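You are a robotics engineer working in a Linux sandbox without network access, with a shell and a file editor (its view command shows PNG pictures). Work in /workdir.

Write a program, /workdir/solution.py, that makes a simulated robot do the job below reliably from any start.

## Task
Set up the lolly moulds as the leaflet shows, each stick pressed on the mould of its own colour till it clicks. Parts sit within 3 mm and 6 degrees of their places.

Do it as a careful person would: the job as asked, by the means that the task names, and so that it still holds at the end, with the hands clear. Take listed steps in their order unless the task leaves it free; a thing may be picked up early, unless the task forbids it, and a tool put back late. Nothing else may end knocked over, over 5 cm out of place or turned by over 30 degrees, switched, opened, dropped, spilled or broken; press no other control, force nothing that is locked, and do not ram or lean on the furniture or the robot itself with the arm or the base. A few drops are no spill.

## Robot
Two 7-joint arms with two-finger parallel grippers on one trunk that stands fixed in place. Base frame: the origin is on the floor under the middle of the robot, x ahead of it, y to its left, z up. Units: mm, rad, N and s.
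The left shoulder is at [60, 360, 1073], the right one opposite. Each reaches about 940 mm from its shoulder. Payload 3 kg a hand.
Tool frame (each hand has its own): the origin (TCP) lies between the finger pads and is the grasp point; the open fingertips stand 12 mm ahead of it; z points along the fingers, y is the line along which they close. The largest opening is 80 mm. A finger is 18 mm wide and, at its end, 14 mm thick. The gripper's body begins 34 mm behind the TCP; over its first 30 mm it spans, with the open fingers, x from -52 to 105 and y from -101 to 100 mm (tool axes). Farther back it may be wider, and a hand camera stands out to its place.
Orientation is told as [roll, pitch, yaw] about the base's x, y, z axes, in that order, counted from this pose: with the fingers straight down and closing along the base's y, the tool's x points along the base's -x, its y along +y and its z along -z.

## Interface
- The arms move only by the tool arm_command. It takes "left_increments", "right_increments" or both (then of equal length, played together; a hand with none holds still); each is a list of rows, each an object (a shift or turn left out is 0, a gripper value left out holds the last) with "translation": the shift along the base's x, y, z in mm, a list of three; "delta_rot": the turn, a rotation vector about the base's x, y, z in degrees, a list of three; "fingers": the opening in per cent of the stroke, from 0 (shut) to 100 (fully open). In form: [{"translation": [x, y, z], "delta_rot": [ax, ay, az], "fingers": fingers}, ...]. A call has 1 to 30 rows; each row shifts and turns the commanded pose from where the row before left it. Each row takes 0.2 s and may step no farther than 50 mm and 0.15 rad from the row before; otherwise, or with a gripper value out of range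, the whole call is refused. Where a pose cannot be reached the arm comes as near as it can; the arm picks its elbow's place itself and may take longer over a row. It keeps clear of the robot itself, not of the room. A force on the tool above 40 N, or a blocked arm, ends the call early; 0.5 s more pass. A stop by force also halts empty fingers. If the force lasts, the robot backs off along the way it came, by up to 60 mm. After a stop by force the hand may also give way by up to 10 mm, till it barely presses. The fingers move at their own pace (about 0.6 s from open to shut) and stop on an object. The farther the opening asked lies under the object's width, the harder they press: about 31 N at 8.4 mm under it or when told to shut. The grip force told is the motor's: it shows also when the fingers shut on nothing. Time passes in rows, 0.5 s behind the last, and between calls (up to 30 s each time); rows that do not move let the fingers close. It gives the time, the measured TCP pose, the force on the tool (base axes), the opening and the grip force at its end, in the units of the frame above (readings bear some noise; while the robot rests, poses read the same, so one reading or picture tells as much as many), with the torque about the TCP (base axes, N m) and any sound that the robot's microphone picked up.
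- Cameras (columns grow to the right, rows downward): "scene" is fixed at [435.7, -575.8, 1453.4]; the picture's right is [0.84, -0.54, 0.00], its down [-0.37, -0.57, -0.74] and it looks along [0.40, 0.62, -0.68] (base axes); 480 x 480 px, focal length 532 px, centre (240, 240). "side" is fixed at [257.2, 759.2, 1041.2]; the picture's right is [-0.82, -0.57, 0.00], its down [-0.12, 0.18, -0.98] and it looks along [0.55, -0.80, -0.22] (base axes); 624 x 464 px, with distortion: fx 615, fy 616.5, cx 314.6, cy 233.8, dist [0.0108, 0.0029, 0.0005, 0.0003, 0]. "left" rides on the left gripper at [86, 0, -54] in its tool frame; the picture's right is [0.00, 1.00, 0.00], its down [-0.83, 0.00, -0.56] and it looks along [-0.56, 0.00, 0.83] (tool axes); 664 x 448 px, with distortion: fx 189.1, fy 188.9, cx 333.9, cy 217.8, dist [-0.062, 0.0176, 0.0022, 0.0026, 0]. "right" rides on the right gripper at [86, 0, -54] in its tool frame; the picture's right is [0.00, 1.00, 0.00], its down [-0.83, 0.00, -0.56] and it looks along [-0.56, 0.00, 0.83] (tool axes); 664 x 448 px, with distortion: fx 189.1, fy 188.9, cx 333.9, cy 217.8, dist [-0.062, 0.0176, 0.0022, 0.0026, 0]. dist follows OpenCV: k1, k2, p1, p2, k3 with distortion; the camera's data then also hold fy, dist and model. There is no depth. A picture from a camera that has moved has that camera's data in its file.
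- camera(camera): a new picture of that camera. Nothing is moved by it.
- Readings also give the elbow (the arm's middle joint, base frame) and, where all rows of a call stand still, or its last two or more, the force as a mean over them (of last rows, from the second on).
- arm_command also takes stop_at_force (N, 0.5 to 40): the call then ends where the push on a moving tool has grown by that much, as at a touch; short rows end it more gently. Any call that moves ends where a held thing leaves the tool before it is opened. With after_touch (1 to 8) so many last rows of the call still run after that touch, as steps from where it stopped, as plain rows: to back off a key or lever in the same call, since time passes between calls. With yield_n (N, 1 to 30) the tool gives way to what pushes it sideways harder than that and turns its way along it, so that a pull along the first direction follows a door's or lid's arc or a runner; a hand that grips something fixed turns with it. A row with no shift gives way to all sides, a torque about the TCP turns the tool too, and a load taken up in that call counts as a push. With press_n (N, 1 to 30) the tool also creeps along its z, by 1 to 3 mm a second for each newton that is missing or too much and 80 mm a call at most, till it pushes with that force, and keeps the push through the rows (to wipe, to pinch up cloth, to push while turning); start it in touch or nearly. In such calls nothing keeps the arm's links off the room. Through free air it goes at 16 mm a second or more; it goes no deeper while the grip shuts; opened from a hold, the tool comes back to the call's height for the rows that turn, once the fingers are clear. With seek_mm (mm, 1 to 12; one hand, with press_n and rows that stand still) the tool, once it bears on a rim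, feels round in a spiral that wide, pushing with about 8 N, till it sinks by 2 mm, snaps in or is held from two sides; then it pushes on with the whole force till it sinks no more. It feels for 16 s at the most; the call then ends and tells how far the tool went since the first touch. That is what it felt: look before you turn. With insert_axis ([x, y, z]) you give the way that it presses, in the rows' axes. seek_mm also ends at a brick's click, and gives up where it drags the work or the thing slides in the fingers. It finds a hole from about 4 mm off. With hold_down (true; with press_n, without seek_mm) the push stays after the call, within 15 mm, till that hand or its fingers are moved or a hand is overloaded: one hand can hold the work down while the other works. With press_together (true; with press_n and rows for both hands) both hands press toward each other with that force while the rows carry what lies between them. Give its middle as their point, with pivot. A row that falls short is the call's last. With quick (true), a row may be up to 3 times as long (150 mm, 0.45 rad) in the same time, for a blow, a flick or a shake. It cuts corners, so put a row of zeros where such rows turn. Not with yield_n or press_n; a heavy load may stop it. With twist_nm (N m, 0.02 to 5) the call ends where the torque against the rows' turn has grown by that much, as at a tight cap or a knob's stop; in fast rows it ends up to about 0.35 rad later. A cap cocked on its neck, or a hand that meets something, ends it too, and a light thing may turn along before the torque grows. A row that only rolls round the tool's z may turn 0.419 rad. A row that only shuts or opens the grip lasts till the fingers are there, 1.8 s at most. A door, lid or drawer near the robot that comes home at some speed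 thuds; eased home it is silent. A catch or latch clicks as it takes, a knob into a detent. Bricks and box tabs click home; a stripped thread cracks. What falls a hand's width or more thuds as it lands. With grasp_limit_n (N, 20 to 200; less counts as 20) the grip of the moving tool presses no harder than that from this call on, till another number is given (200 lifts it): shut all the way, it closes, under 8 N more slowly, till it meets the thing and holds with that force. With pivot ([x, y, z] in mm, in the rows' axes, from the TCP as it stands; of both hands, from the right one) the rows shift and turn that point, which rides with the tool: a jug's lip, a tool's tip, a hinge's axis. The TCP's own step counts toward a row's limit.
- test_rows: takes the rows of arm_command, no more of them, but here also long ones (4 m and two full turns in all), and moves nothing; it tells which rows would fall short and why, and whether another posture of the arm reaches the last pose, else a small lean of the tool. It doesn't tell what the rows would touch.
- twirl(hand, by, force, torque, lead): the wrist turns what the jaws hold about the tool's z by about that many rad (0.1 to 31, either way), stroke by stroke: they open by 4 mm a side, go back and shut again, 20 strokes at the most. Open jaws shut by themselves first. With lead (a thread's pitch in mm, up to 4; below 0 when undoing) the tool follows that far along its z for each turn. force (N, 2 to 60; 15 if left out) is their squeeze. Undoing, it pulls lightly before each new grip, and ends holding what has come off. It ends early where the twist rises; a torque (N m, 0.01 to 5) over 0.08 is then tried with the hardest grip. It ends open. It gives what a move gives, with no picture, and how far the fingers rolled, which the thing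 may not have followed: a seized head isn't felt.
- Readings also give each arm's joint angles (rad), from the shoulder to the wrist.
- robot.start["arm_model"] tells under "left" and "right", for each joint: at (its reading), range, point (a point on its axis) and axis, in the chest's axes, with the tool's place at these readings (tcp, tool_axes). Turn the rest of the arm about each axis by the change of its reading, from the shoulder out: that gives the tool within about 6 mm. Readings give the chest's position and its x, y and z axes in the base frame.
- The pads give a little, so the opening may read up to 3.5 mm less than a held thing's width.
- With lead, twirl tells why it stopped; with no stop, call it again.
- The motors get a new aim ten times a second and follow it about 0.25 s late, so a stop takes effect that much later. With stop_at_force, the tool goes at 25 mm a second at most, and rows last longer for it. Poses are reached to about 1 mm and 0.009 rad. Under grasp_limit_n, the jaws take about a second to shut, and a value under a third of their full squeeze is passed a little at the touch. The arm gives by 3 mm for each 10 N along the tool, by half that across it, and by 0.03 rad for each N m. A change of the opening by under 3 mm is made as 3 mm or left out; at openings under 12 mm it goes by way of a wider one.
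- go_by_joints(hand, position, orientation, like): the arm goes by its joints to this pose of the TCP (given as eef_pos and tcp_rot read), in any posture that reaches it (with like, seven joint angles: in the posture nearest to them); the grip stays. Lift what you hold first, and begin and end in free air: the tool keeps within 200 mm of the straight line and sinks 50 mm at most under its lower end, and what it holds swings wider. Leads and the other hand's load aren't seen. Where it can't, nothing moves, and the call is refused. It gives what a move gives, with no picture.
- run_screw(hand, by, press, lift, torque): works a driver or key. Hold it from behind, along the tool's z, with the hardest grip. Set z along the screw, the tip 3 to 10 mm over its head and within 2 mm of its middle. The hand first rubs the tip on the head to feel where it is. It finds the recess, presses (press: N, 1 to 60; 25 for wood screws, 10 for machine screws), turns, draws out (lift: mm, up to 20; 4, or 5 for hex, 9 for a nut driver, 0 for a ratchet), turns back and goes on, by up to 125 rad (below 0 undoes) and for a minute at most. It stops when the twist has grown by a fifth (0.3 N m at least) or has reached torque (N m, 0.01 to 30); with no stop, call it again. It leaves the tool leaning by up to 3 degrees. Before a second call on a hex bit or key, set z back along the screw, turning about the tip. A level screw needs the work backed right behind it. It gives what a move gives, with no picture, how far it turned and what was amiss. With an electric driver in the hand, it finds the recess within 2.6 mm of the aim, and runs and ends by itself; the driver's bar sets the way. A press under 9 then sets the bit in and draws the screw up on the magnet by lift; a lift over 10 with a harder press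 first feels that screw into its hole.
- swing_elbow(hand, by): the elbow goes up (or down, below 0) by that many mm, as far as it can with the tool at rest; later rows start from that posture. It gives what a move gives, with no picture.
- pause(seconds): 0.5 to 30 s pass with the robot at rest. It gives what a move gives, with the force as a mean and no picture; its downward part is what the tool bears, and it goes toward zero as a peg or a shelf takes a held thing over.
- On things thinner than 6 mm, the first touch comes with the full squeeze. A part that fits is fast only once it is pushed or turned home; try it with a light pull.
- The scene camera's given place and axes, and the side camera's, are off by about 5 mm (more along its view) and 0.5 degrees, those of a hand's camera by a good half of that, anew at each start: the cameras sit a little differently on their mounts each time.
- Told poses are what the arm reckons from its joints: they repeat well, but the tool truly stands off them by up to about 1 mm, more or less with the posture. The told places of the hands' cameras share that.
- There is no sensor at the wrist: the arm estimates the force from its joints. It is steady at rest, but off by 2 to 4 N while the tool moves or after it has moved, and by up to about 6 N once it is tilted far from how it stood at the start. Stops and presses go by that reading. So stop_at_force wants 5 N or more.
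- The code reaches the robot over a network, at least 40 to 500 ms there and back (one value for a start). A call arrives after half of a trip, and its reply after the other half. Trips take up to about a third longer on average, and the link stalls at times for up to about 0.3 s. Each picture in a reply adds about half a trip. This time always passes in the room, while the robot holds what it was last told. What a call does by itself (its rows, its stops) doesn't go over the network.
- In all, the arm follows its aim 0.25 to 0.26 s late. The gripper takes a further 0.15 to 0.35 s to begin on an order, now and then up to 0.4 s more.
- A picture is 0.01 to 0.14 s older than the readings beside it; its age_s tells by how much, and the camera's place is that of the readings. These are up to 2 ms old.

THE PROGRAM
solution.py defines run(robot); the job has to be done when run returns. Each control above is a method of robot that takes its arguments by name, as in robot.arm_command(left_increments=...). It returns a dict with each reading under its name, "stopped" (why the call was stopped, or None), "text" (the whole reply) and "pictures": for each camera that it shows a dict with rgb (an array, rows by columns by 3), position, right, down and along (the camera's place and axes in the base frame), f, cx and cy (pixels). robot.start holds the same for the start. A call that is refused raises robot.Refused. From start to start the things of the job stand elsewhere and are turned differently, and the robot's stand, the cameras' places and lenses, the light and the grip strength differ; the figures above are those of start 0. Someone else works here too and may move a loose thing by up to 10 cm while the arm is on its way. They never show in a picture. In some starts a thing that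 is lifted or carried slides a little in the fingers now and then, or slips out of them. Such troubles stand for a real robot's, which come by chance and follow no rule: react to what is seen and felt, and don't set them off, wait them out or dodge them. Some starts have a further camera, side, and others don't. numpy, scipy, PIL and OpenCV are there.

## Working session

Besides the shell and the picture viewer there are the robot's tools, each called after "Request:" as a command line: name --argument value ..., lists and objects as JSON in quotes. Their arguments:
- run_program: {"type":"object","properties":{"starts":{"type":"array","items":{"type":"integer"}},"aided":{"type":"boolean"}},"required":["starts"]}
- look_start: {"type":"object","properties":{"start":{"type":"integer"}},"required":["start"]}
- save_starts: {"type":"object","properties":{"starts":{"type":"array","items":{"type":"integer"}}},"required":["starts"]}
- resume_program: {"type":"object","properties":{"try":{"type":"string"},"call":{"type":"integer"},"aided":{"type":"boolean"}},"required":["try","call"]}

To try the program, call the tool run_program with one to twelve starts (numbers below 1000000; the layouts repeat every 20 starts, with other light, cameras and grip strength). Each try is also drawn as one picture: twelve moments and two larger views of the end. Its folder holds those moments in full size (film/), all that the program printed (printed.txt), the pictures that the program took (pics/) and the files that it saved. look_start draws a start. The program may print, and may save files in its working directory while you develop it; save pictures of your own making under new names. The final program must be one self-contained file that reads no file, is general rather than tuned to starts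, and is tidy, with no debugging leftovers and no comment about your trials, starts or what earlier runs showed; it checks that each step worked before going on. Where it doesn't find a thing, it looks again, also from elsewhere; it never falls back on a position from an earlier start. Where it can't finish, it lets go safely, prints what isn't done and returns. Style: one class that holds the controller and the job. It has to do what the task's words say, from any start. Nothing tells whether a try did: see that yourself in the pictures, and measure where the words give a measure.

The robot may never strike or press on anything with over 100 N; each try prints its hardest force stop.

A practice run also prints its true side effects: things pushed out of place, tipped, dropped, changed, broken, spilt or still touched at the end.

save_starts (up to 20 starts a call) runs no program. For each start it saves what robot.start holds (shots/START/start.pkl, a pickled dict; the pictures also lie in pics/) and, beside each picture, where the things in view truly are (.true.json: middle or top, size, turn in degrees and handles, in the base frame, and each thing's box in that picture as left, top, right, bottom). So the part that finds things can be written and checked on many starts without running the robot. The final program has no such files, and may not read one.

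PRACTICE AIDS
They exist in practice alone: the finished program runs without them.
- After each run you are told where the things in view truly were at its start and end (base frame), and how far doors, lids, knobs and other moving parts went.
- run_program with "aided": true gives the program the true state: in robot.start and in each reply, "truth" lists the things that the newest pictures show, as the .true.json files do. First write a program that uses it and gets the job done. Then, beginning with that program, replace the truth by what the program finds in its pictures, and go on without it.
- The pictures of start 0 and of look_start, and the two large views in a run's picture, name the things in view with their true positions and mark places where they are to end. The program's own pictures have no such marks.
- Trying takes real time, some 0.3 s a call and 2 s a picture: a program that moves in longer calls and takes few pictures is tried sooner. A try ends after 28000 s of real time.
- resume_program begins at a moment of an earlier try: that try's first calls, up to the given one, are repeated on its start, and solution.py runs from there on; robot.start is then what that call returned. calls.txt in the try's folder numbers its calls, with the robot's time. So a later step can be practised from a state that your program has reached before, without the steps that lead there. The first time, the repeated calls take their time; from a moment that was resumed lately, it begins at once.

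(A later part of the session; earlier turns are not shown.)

```bash
cd /workdir && cat src/c_vision.py src/d_search.py
```

```text
    # ------------------------------------------------------------------ pictures

    def look(self):
        picture = self.robot.camera(camera=self.hand)["pictures"][self.hand]
        return self.make_view(self.hand, picture, self.tool(), self.width())

    def look_at(self, target, look, distance=200):
        """A picture of a spot from a given side, or from as near to that as the arm gets."""
        around, lean, towards = np.multiply(look, (SIDE[self.hand], 1, SIDE[self.hand]))
        rot = tool_rot(bearing(self.hand, target) + towards, lean, around - towards)
        pos = target - rot @ ([86, 0, -54] + distance * np.array([-0.42, 0, 0.91]))
        pos[1:] = np.clip(pos[1], -450, 450), max(pos[2], self.floor + 150)
        while np.linalg.norm(wrist_of(self.hand, pos, rot) - SHOULDER[self.hand]) > ARM_LENGTH - 12:
            pos += 5 * unit((SHOULDER[self.hand] - pos) * [1, 1, 0])
        self.travel((pos, rot), opening=80)
        return self.look()

    def make_view(self, hand, picture, tool, opening):
        """Prepare a hand camera's picture: white balance, chroma and what the hand hides."""
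        rgb = picture["rgb"].astype(np.float32)
        body = rgb[385:440, 150:520].reshape(-1, 3)
        body = body[body.max(1) < 250]
        if len(body) > 2000 and tool[1][2, 0] > 0.1:  # the white body, unless it faces the wood
            white = np.median(body / np.maximum(body.mean(1, keepdims=True), 1), axis=0)
            self.whites[hand].append(white)
        rgb = rgb[:380] / np.median(self.whites[hand] or [np.ones(3)], axis=0).astype(np.float32)
        log = np.log(cv2.GaussianBlur(rgb, (0, 0), 0.8) + 6)
        view = Record(hand=hand, picture=picture, tool=tool, paint=None, block=None,
                      fingers=finger_boxes(opening), rgb=cv2.GaussianBlur(rgb, (0, 0), 0.6),
                      bright=log.max(2), chroma=-np.diff(log, axis=2))
        hidden = np.zeros(rgb.shape[:2], np.uint8)
        hidden[365:] = hidden[:2] = hidden[:, :2] = hidden[:, -2:] = 1
        for corners in corners_of(view.fingers):
            pixels = self.project(view, corners @ tool[1].T + tool[0])
            cv2.fillConvexPoly(hidden, cv2.convexHull(np.int32(np.round(pixels))), 1)
        view.clear = 1 - cv2.dilate(hidden, np.ones((3, 3), np.uint8)).astype(np.float32)
        return view

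    def camera_pose(self, view):
        """The camera's place and axes (as rows), corrected for how it sits on its mount."""
        picture = view.picture
        shift, twist = self.mounts[view.hand]
        axes = twist @ np.array([picture["right"], picture["down"], picture["along"]])
        return picture["position"] - shift @ axes, axes

    def project(self, view, points):
        place, axes = self.camera_pose(view)
        local = (points - place.astype(points.dtype)) @ axes.T.astype(points.dtype)
        depth = np.maximum(local[..., 2], 1)
        x, y = (np.clip(local[..., k] / depth, -4, 4) for k in (0, 1))
        picture = view.picture
        k1, k2, p1, p2, k3 = map(float, picture.get("dist", np.zeros(5)))
        r2 = x * x + y * y
        radial = np.where(r2 < 7, 1 + r2 * (k1 + r2 * (k2 + r2 * k3)), 2)
        u = x * radial + 2 * p1 * x * y + p2 * (r2 + 2 * x * x)
        v = y * radial + p1 * (r2 + 2 * y * y) + 2 * p2 * x * y
        return np.stack([picture["f"] * u + picture["cx"],
                         picture.get("fy", picture["f"]) * v + picture["cy"]], axis=-1)

    @staticmethod
    def sample(image, pixels):
        """The image's values at any array of pixel places; 0 outside of it."""
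        flat = np.clip(pixels, -9, 9999).astype(np.float32).reshape(-1, 2)
        grid = np.pad(flat, ((0, -len(flat) % 256 + 256), (0, 0))).reshape(-1, 256, 2)
        values = cv2.remap(image, grid, None, cv2.INTER_LINEAR).reshape(-1, *image.shape[2:])
        return values[:len(flat)].reshape(pixels.shape[:-1] + image.shape[2:])

    @staticmethod
    def painted(view, paint):
        """For each pixel, how surely (0 to 1) it shows this paint."""
        if paint != view.paint:
            x, y = view.chroma[..., 0], view.chroma[..., 1]
            margin = np.min([a * x + b * y + c for a, b, c in PAINTS[paint]], axis=0)
            if paint not in COLOURS:
                margin = np.minimum(margin, 4 * (view.bright - 3.9))
            view.paint, view.painted = paint, np.clip(margin + 0.5, 0, 1).astype(np.float32)
        return view.painted

    # ------------------------------------------------------------------ fitting shapes

    @staticmethod
    def usable(kind, edges, rot, face, wall):
        """Which edge points lie on the silhouette, given which of their faces are in sight."""
        if kind in FLAT:  # the walls mirror the wood, so only the top's edges are sharp
            return face & ~wall & (edges.place[:, 2] == MIDDLE[kind])
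        sunk = (rot[..., 2, 2, None] > 0.85) & (edges.place[:, 2] < 0)  # a standing stick's stem
        return (face != wall) & ~sunk & ~edges.in_hole

    def outline(self, part, view):
        """The part's edge points that this view should show, and which of them are creases."""
        edges = self.fine[part.kind]
        eye = self.camera_pose(view)[0]
        sight = (eye - part.pos) @ part.rot - edges.place
        face, wall = ((sight * normals).sum(1) > 0 for normals in (edges.face, edges.wall))
        crease = face & edges.in_hole & (part.kind == "mould")
        chosen = np.flatnonzero(self.usable(part.kind, edges, part.rot, face, wall) | crease)
        points = edges.place[chosen] @ part.rot.T + part.pos
        pixels = self.project(view, points)
        in_frame = ((pixels > 4) & (pixels < (view.rgb.shape[1] - 5, 362))).all(1)
        chosen, crease = chosen[in_frame], crease[chosen[in_frame]]
        start = points[in_frame] + 0.5 * edges.out[chosen] @ part.rot.T
        steps = np.arange(-149.5, 150, 2.0)
        sight, distance = unit(eye - start)[:, None], np.linalg.norm(eye - start, axis=1)[:, None]
        rays = start[:, None] + sight * steps[:, None]
        free = np.ones(len(chosen), bool)
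        low = np.flatnonzero(pixels[in_frame, 1] > 255)
        from_eye = np.minimum(np.arange(60, 150, 2.0), distance[low] - 0.5)
        in_tool = (eye - sight[low] * from_eye[..., None] - view.tool[0]) @ view.tool[1]
        free[low] = gap_to_boxes(view.fingers, in_tool).min(1, initial=9) > 0.6
        free &= self.depth_in_rack(rays[:, steps > 0]).max(1, initial=-9) < -4
        for other in [part] + [p for p in self.parts.values() if p.seen and p.name != part.name]:
            size = 150 if other.kind in FLAT else 80
            near = np.flatnonzero((((rays[:, ::8] - other.pos) ** 2).sum(2) < size ** 2).any(1))
            local = (rays[near] - other.pos) @ other.rot
            front = depth_in(SHAPES[other.kind], local[:, steps > 0]).max(1, initial=-9)
            free[near[front > (0.1 if other is part else -0.7)]] = False
            if other.paint == part.paint and part.kind not in FLAT:  # no edge on the same paint
                behind = depth_in(without_holes(other.kind), local[:, steps < 0]).max(1, initial=-9)
                free[near[(behind > (0.1 if other is part else -2)) & ~crease[near]]] = False
        return chosen[free], crease[free]

    def find_edges(self, part, view, chosen, crease, reach):
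        """Search across each outline point for the part's edge, up to reach pixels away."""
        edges = self.fine[part.kind]
        here, ahead, outside = (
            self.project(view, (edges.place[chosen] + shift) @ part.rot.T + part.pos)
            for shift in (0, edges.along[chosen],
                          np.where(crease[:, None], edges.wall[chosen], edges.out[chosen])))
        normal = unit(ahead - here)[:, ::-1] * [1, -1]
        normal *= np.sign(((outside - here) * normal).sum(1))[:, None]
        steps = np.arange(-reach - 2.5, reach + 2.6, 0.5)
        line = here[:, None] + normal[:, None] * steps[:, None]
        rgb, chroma, paint = (self.sample(image, line) for image in
                              (view.rgb, view.chroma, self.painted(view, part.paint)))
        drop = rgb[:, 4:-6] - rgb[:, 6:-4]
        slope, darker = np.linalg.norm(drop, axis=2), drop.sum(2) > 0
        inner, outer = np.maximum(paint[:, :-10], paint[:, 2:-8]), paint[:, 10:]
        painted = inner
        if part.kind in FLAT:  # the stand shows through the plate's holes, only darker
            fitting = inner * np.maximum(1 - outer, 0.3 * darker * (part.kind == "plate"))
        else:  # a wall seen at a glancing angle mirrors the wood and keeps only a tint
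            towards = unit(TINTS[part.paint] - chroma[:, 10:])
            tint = ((chroma[:, 1:-9] - chroma[:, 10:]) * towards).sum(2)
            fitting = np.maximum(inner, np.clip(5 * tint - 0.1, 0, 0.6)) * (1 - outer)
        fitting = np.where(crease[:, None], np.maximum(inner, 0.35) * darker, fitting)  # rims gleam
        merit = fitting * np.sqrt(slope) * np.exp(-0.5 * (steps[5:-5] / reach) ** 2)
        peak = (slope[:, 1:-1] >= slope[:, :-2]) & (slope[:, 1:-1] > slope[:, 2:])
        best, row = np.argmax(merit[:, 1:-1] * peak, axis=1) + 1, np.arange(len(chosen))
        low, top, high = (slope[row, best + d] for d in (-1, 0, 1))
        offset = steps[5:-5][best] + 0.25 * (high - low) / np.maximum(2 * top - low - high, 1e-3)
        weight = peak[row, best - 1] * np.clip(2 * fitting[row, best] - 0.2, 0, 1)
        weight *= np.clip(top / 6 - 0.25, 0, 1)
        hit = (weight > 0.1) & (abs(offset) < self.slack)
        sure = hit & (painted[row, best] > 0.3)
        faint = crease & (inner[:, len(steps) // 2 - 5] > 0.5) & (slope.max(1) < 4)
        return Record(normal=normal, offset=np.clip(offset, -reach, reach), weight=weight,
                      found=sure.sum(), due=(sure | ~(hit | faint)).sum())

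    def refine(self, parts, views, priors, reaches=(6, 4, 3, 2, 2), mount=None):
        """Fit the parts' poses, and if a hand is named its camera's mount, to the edges in view.

        A prior is (position, rotation, axes, spreads of shift and turn along these axes).
        Each part is told how many edge points were due and what share of them was found.
        """
        size = 6 * len(parts) + 6
        due = {}
        for number, reach in enumerate(reaches):
            matrix, vector = np.eye(size) * 1e-6, np.zeros(size)
            for k, (part, (pos, rot, axes, spreads)) in enumerate(zip(parts, priors)):
                own = np.arange(6 * k, 6 * k + 6)
                frame = np.kron(np.eye(2), axes)
                stiffness = frame @ np.diag(1 / np.square(spreads)) @ frame.T
                matrix[np.ix_(own, own)] += stiffness
                vector[own] += stiffness @ np.r_[pos - part.pos, turn_of(rot @ part.rot.T)]
                found = part.due = 0
                for v, view in enumerate(views):
                    if number % 2 == 0:
                        due[k, v] = self.outline(part, view)
                    chosen, crease = due[k, v]
                    if len(chosen) < 4:
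                        continue
                    edge = self.find_edges(part, view, chosen, crease, reach)
                    found, part.due = found + edge.found, part.due + edge.due
                    arm = self.fine[part.kind].place[chosen] @ part.rot.T
                    eye, camera = self.camera_pose(view)
                    pixels = self.project(view, (arm + part.pos)[:, None] + np.eye(4, 3, -1) * 0.1)
                    pull = ((pixels[:, 1:] - pixels[:, :1]) * edge.normal[:, None]).sum(2) * 10
                    lever = np.cross(arm + part.pos - eye, pull)
                    slopes = np.c_[pull, np.radians(np.cross(arm, pull)),
                                   pull @ camera.T, np.radians(lever @ camera.T)]
                    weight = edge.weight / (1 + (edge.offset / (0.25 * reach)) ** 2)
                    both = np.r_[own, size - 6:size]
                    matrix[np.ix_(both, both)] += slopes.T @ (slopes * weight[:, None])
                    vector[both] += slopes.T @ (edge.offset * weight)
                part.support = found / max(part.due, 1)
            if mount:
                shift, twist = self.mounts[mount]
                stiffness = 1 / np.square([1.0, 1.0, 2.0, 0.1, 0.1, 0.1])
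                matrix[-6:, -6:] += np.diag(stiffness)
                vector[-6:] -= stiffness * np.r_[shift, turn_of(twist)]
                step = np.linalg.solve(matrix, vector)
                more = turn(step[-3:])
                self.mounts[mount] = (more @ shift + step[-6:-3], more @ twist)
            else:
                step = np.linalg.solve(matrix[:-6, :-6], vector[:-6])
            for part, change in zip(parts, step.reshape(-1, 6)):
                part.pos, part.rot = part.pos + change[:3], turn(change[3:]) @ part.rot

    # ------------------------------------------------------------------ searching

    def likely_places(self, part, views, low, high):
        """Spots in a block of the room where all the views show the part's paint."""
        axes = [np.arange(a, b + 1, step, dtype=np.float32)
                for a, b, step in zip(low, high, (4, 4, 10))]
        grid = np.stack(np.meshgrid(*axes, indexing="ij"), axis=-1)
        votes = voters = 0
        for view in views:
            if view.block != (*low, *high):
                view.block, view.pixels = (*low, *high), np.float32(self.project(view, grid))
            votes += self.sample(self.painted(view, part.paint) * view.clear, view.pixels)
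            voters += self.sample(view.clear, view.pixels)
        agreed = votes / np.maximum(voters, max(0.5 * len(views), 1))
        best, yaws, places = np.zeros_like(agreed), np.zeros_like(agreed), []
        if part.kind in FLAT:
            patch = np.stack(np.mgrid[-144:145:4, -144:145:4, 2:3], axis=-1)[:, :, 0]
            for yaw in range(-90, 90, 10):
                depth = depth_in(SHAPES[part.kind], patch @ turn(UP * yaw))
                inside, around = depth > 0, (depth <= 0) & (depth > -18)
                kernel = np.float32(inside / inside.sum() - around / around.sum())
                match = cv2.filter2D(agreed, -1, kernel, borderType=cv2.BORDER_CONSTANT)
                yaws[match.reshape(best.shape) > best] = yaw
                best = np.maximum(best, match.reshape(best.shape))
        else:
            best = ndimage.gaussian_filter(agreed, (2, 2, 0.8))
        while len(places) < 5 and best.max() > 0.15:
            at = np.unravel_index(best.argmax(), best.shape)
            places.append((grid[at].astype(float), float(yaws[at])))
            best[np.linalg.norm((grid - grid[at]) * [1, 1, 0.5], axis=-1) < 40] = 0
        return places

    def rate(self, part, views, middles, rots):
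        """For many poses at once: how much of the outline has paint inside and none outside."""
        edges = self.coarse[part.kind]
        origins = middles - rots[:, :, 2] * MIDDLE[part.kind]
        probes = np.stack([edges.place - 3.5 * edges.out, edges.place + 5 * edges.out])
< truncated lines 246-258 >
...e, rot, spreads):
        """A random search round a pose that narrows step by step."""
        middles, rots = middle[None], rot[None]
        for count, scale in ((700, 1), (300, 0.4), (200, 0.25), (200, 0.15), (150, 0.08)):
            parents = self.rng.integers(len(middles), size=count)
            noise = self.rng.normal(size=(count, 6)) * np.minimum(
                scale * np.array(spreads), np.inf if scale == 1 else 60 * scale)
            middles = np.r_[middles, middles[parents] + noise[:, :3]]
            rots = np.r_[rots, turn(noise[:, 3:]) @ rots[parents]]
            scores = self.rate(part, views, middles, rots)
            best = np.argsort(-scores)[:12]
            middles, rots = middles[best], rots[best]
        return scores.max(), middles[0] - rots[0][:, 2] * MIDDLE[part.kind], rots[0]

    def search(self, part, views, low, high, upright):
        """Look for a part anywhere in a block of the room; if it is found, its pose is kept."""
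        flat, level = part.kind in FLAT, low[2] == high[2]
        lean = 0 if upright else 15 if flat else 25
        spreads = (8, 8, 0 if level else 12, lean, lean, 5 if flat else lean)
        attitudes = [np.eye(3)]
        if not (upright or flat):
            attitudes += [turn(UP * heading) @ turn([0, 95, 0]) for heading in range(0, 360, 60)]
        trials = [self.climb(part, views, place, turn(UP * yaw) @ attitude, spreads)
                  for place, yaw in self.likely_places(part, views, low, high)
                  for attitude in attitudes]
        twins = [p for p in self.parts.values() if p.seen and p.name != part.name
                 and (p.paint == part.paint or (p.kind, part.kind) == ("plate", "stand"))]
        found = []
        for score, pos, rot in sorted(trials, key=lambda trial: -trial[0])[:2 + len(attitudes)]:
            trial = Record(**{**vars(part), "pos": pos, "rot": rot})
            lean = 0.02 if upright else 10
            spreads = (9, 9, 0.5 if level else 9, lean, lean, 10)
            self.refine([trial], views, [(pos, rot, np.eye(3), spreads)], (8, 6, 4, 3, 3, 3))
            apart = all(np.linalg.norm(middle_of(trial) - middle_of(p)) > 22 for p in twins)
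            if apart and score > 0 and self.confirmed(trial):
                found.append(trial)
        if found:
            self.adopt(part, max(found, key=self.credit))
        return bool(found)

    def adopt(self, part, trial):
        """Take over a measured pose. Where the seated plate has gone, the whole set has gone."""
        if part.kind in FLAT and trial.rot[:, 0] @ part.rot[:, 0] < 0:  # both ends look alike
            trial.rot = trial.rot @ turn(UP * 180)
        if part is self.plate and self.is_seated(part) and abs(trial.pos[2] - part.pos[2]) < 4:
            twist = turn(UP * turn_of(trial.rot @ part.rot.T)[2])
            centre = np.r_[trial.pos[:2], part.pos[2]]
            riders = [p for p in self.steps()[1:] if self.is_seated(self.mould_round(p) or p)]
            for rider in riders + [self.stand]:
                rider.pos, rider.rot = centre + twist @ (rider.pos - part.pos), twist @ rider.rot
        vars(part).update(vars(trial), seen=True)

    @staticmethod
    def confirmed(part):
        return bool(part.due >= 14 and part.support > 0.6)

    @staticmethod
    def credit(part):
        return part.support ** 4 * part.due

    def track(self, part, views, spreads=None):
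        """Fit a part near where it was last seen. If it is not there, nothing changes."""
        if spreads is None:  # it stays at its height, and a standing part stays upright
            lean = 0.02 if lean_of(part) < 0.5 else 0.5
            spreads = (6, 6, 0.12, lean, lean, 4)
        trial = Record(**vars(part))
        self.refine([trial], views, [(part.pos, part.rot, np.eye(3), spreads)], (7, 4, 3, 2, 2))
        part.due, part.support = trial.due, trial.support
        if self.confirmed(trial):
            self.adopt(part, trial)
        return self.confirmed(trial)

    def follow(self, part, view):
        """Track a part; if it was pushed aside, find it again at the same height."""
        if self.track(part, [view]):
            return True
        low, high = middle_of(part) + np.outer((-1, 1), (130, 130, 0))
        return lean_of(part) < 0.5 and self.search(part, [view], low, high, True)

    def study(self, part):
        """Measure a part's whole pose in close pictures from three sides."""
        self.use(self.nearer_hand(part.pos))
        views = [self.look_at(middle_of(part), look) for look in CLOSE_LOOKS]
        low, high = middle_of(part) + np.outer((-1, 1), (120, 120, 45))
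        rival = Record(**vars(part))
        part.seen = self.track(part, views, (6, 6, 6, 8, 8, 8))
        support = part.support * part.seen
        if support < 0.8 and self.search(rival, views, low, high, False):
            if rival.support > support:
                self.adopt(part, rival)
        if part.seen and lean_of(part) < 15:  # it stands upright, unless that fits clearly worse
            level = Record(**vars(part))
            level.rot = turn(swing_between(part.rot[:, 2], UP)) @ part.rot
            level.pos = middle_of(part) - MIDDLE[part.kind] * UP
            fits = self.track(level, views, (3, 3, 3, 0.02, 0.02, 3))
            if fits and level.support > part.support - 0.08:
                vars(part).update(vars(level))
        for other in self.parts.values():
            if other is not part and other.seen and not self.is_covered(other):
                near = np.linalg.norm(other.pos - part.pos) < 190
                trial = other if near else Record(**vars(other))  # too far off to be measured
                other.seen = self.track(trial, views) or trial.due < 80 or trial.support > 0.4

    def nearer_hand(self, place):
        if self.hand and abs(place[1]) < 70:
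            return self.hand
        return "left" if place[1] > 0 else "right"

    def mould_round(self, part):
        """The mould that a stick's stem has entered, if any. Such a mould clings to the stick."""
        if part.kind == "stick" and part.seen and lean_of(part) < 40:
            for mould in (self.parts[f"{colour} mould"] for colour in COLOURS):
                tip = (part.pos - STEM_LENGTH * part.rot[:, 2] - mould.pos) @ mould.rot
                if np.hypot(*tip[:2]) < 15 and 0 < tip[2] < MOULD_HEIGHT - 5:
                    return mould
        return None

    def depth_in_rack(self, points):
        return depth_in(self.rack.shape, (points - self.rack.pos) @ self.rack.rot)

    def is_covered(self, part):
        """Whether so much was put on a part that its outline tells little."""
        if part.kind == "mould":
            return any(self.mould_round(other) is part for other in self.parts.values())
        return part is self.stand and self.plate.pos[2] > self.floor + 8

    def find_again(self, part):
        """Look for a lost part round where it was last, then over the whole work top."""
        low, high = np.c_[ROOM[:, :2], [self.floor - 10, self.floor + 110]]
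        spots = [np.array([x, y, self.floor]) for x in (720, 850) for y in (-400, -130, 130, 400)]
        last, near = np.r_[part.pos[:2], self.floor], np.array([260, 260, 999])
        best = Record(**vars(part))
        for spot in [last] + sorted(spots, key=lambda spot: np.linalg.norm(spot - last)):
            self.use(self.nearer_hand(spot))
            views = [self.look_at(spot, look, 270) for look in CLOSE_LOOKS]
            block = np.maximum(low, spot - near), np.minimum(high, spot + near)
            if self.search(part, views, *block, False):
                self.study(part)
                if part.seen and (not best.seen or part.support > best.support):
                    best = Record(**vars(part))
                part.seen = False
            if best.seen and best.support > SURE:
                break
        vars(part).update(vars(best), searches=0 if best.seen else part.searches + 1)
        if self.mould_round(part):
            self.mould_round(part).seen = True

    # ------------------------------------------------------------------ getting to know the scene

    def survey(self):
        """Find all the parts from high up, then calibrate each camera on them from close by."""
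        views = {hand: [] for hand in SIDE}
        for hand in SIDE:
            self.hand = hand  # sideways first, away from whatever stands beside the robot
            pos, rot = self.tool()
            self.move((np.array([pos[0], 300 * SIDE[hand], 1050]), rot))
            self.park()
        for high_looks in HIGH_LOOKS:
            for hand, side in SIDE.items():
                self.use(hand)
                for x, y, heading, lean in high_looks:
                    self.travel((np.array([x, y * side, 1000.0]), tool_rot(heading * side, lean)))
                    views[hand].append(self.look())
            for part in self.parts.values():
                found = []
                for hand in SIDE:
                    trial = Record(**vars(part))
                    if not part.seen and self.search(trial, views[hand][-3:], *ROOM, True):
                        found.append(trial)
                if found:
                    vars(part).update(vars(max(found, key=self.credit)))
            if all(part.seen for part in self.parts.values()):
                break
        if not (self.stand.seen and self.plate.seen):
            raise RuntimeError("the stand and the plate were not both found")
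        self.floor = self.stand.pos[2]
        for hand in SIDE:
            self.calibrate(hand, views[hand])
        self.slack = 1.3
        for part in self.parts.values():
            own = views[self.nearer_hand(part.pos)]
            if not (part.seen and self.confirmed(part)):
                part.seen = False
                self.search(part, own[-4:], *ROOM, True)
        self.map_furniture()

    def calibrate(self, hand, views):
        """Find how a camera sits on its hand: only then do the views of the parts agree."""
        parts = [part for part in self.parts.values() if part.seen
                 and (part is self.stand or part.pos[1] * SIDE[hand] > 0)]
        centre = (np.mean([middle_of(part) for part in parts], axis=0) * 2 + self.stand.pos) / 3
        self.use(hand)
        for look in CALIBRATION_LOOKS:
            views.append(self.look_at(centre, look, 230))
            priors = [(p.pos, p.rot, np.eye(3), (30, 30, 30, 0.02, 0.02, 10)) for p in parts]
            self.refine(parts, views, priors, (8, 5), mount=hand)
        self.refine(parts, views, priors, (3, 3, 2, 2), mount=hand)
        tag = np.array([[-75.0, y, 6] for y in range(-36, 37, 4)])
        red = [sum(self.sample(self.painted(view, "red"), self.project(
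            view, tag * [end, 1, 1] @ self.stand.rot.T + self.stand.pos)).sum() for view in views)
            for end in (1, -1)]
        if red[1] > red[0]:  # the stand's x axis points away from its red tag
            self.stand.rot = self.stand.rot @ turn(UP * 180)

    def map_furniture(self):
        """Note the work top's height, the rack round the sticks and the area things stand on."""
        seen = [part for part in self.parts.values() if part.seen]
        self.floor = np.median([part.pos[2] for part in seen if part.kind != "stick"])
        holes = np.array([part.pos for part in seen if part.kind == "stick"], dtype=np.float32)
        if len(holes):
            centre, sides, yaw = cv2.minAreaRect(holes[:, :2].copy())
            pos, rot = np.r_[centre, np.median(holes[:, 2])], turn(UP * yaw)
            halves = np.divide(sides, 2) + RACK_RIM
            x, y = np.meshgrid(*(np.linspace(-half, half, int(half / 5.5) + 1) for half in halves))
            top = np.c_[x.ravel(), y.ravel(), np.zeros(x.size)] @ rot.T + pos
            shape = [("box", 0, 0, self.floor - pos[2], -5.5, *halves)]
            self.rack = Record(pos=pos, rot=rot, shape=shape, top=top, holes=holes)
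        self.work_area = cv2.convexHull(np.float32(self.obstacles()[:, :2]))

    def maps_in(self, view):
        """The leaflet's plan from above: dots of six colours in two rows, a red bar in front."""
        dots = []
        for number, colour in enumerate(COLOURS):
            mask = np.uint8(self.painted(view, colour) * view.clear > 0.35)
            _, _, stats, centres = cv2.connectedComponentsWithStats(mask)
            dots += [(*centre, area, number) for centre, (_, _, w, h, area) in zip(centres, stats)
                     if 8 <= area <= 1200 and area > 0.4 * w * h and max(w, h) < 2.5 * min(w, h)]
        if len(dots) < 6:
            return []
        dots = np.array(dots)
        lattice = np.array([(1, column, row) for row in (0, 1) for column in (2.0, 1.0, 0.0)])
        bar = np.array([[(1, u, v) for u in (0.7, 1, 1.3)] for v in np.arange(1.45, 1.9, 0.05)])
        redness = view.chroma[..., 0] * view.clear
        paper = np.maximum(self.painted(view, "white"), self.painted(view, "grey"))
        maps = {}
        for corner in dots[:, :2]:
            steps = dots[np.argsort(np.linalg.norm(dots[:, :2] - corner, axis=1))[1:7], :2] - corner
            for right, down in ((a, b) for a in steps for b in steps):
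                if right[0] * down[1] - right[1] * down[0] < 0.35 * (right @ right + down @ down):
                    continue
                places = lattice @ [corner, right, down]
                six = np.linalg.norm(dots[:, None, :2] - places, axis=2).argmin(0)
                frame = np.linalg.lstsq(lattice, dots[six, :2], rcond=None)[0]
                miss = np.linalg.norm(lattice @ frame - dots[six, :2], axis=1).max()
                between = np.array([(1, 0.5, 0.5), (1, 1.5, 0.5)]) @ frame
                front, back = (self.sample(redness, strip @ frame).min(1).max()
                               for strip in (bar, [0, 0, 1] + bar * [1, 1, -1]))
                if (len(set(dots[six, 3])) == 6 and miss < 0.15 * np.linalg.norm(right)
                        and self.sample(paper, between).min() > 0.3 and front > back + 0.15):
                    maps[tuple(six)] = tuple(COLOURS[int(number)] for number in dots[six, 3])
        return list(maps.values())

    def read_leaflet(self):
        """Read which colour goes where, until two pictures agree. The rows run right to left."""
        votes = {}
        for x, y, z, heading in LEAFLET_LOOKS:
            self.use(self.nearer_hand(np.array([x, y])))
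            self.travel((np.array([x, y, self.floor + z]), tool_rot(heading, 22, 180)), opening=80)
            for colours in set(self.maps_in(self.look())):
                votes[colours] = votes.get(colours, 0) + 1
            counts = sorted([0, 0, *votes.values()])
            if counts[-1] >= counts[-2] + 2:
                break
        if not votes:
            raise RuntimeError("the leaflet's plan could not be read")
        self.slots = dict(zip(max(votes, key=votes.get), SLOTS))
```

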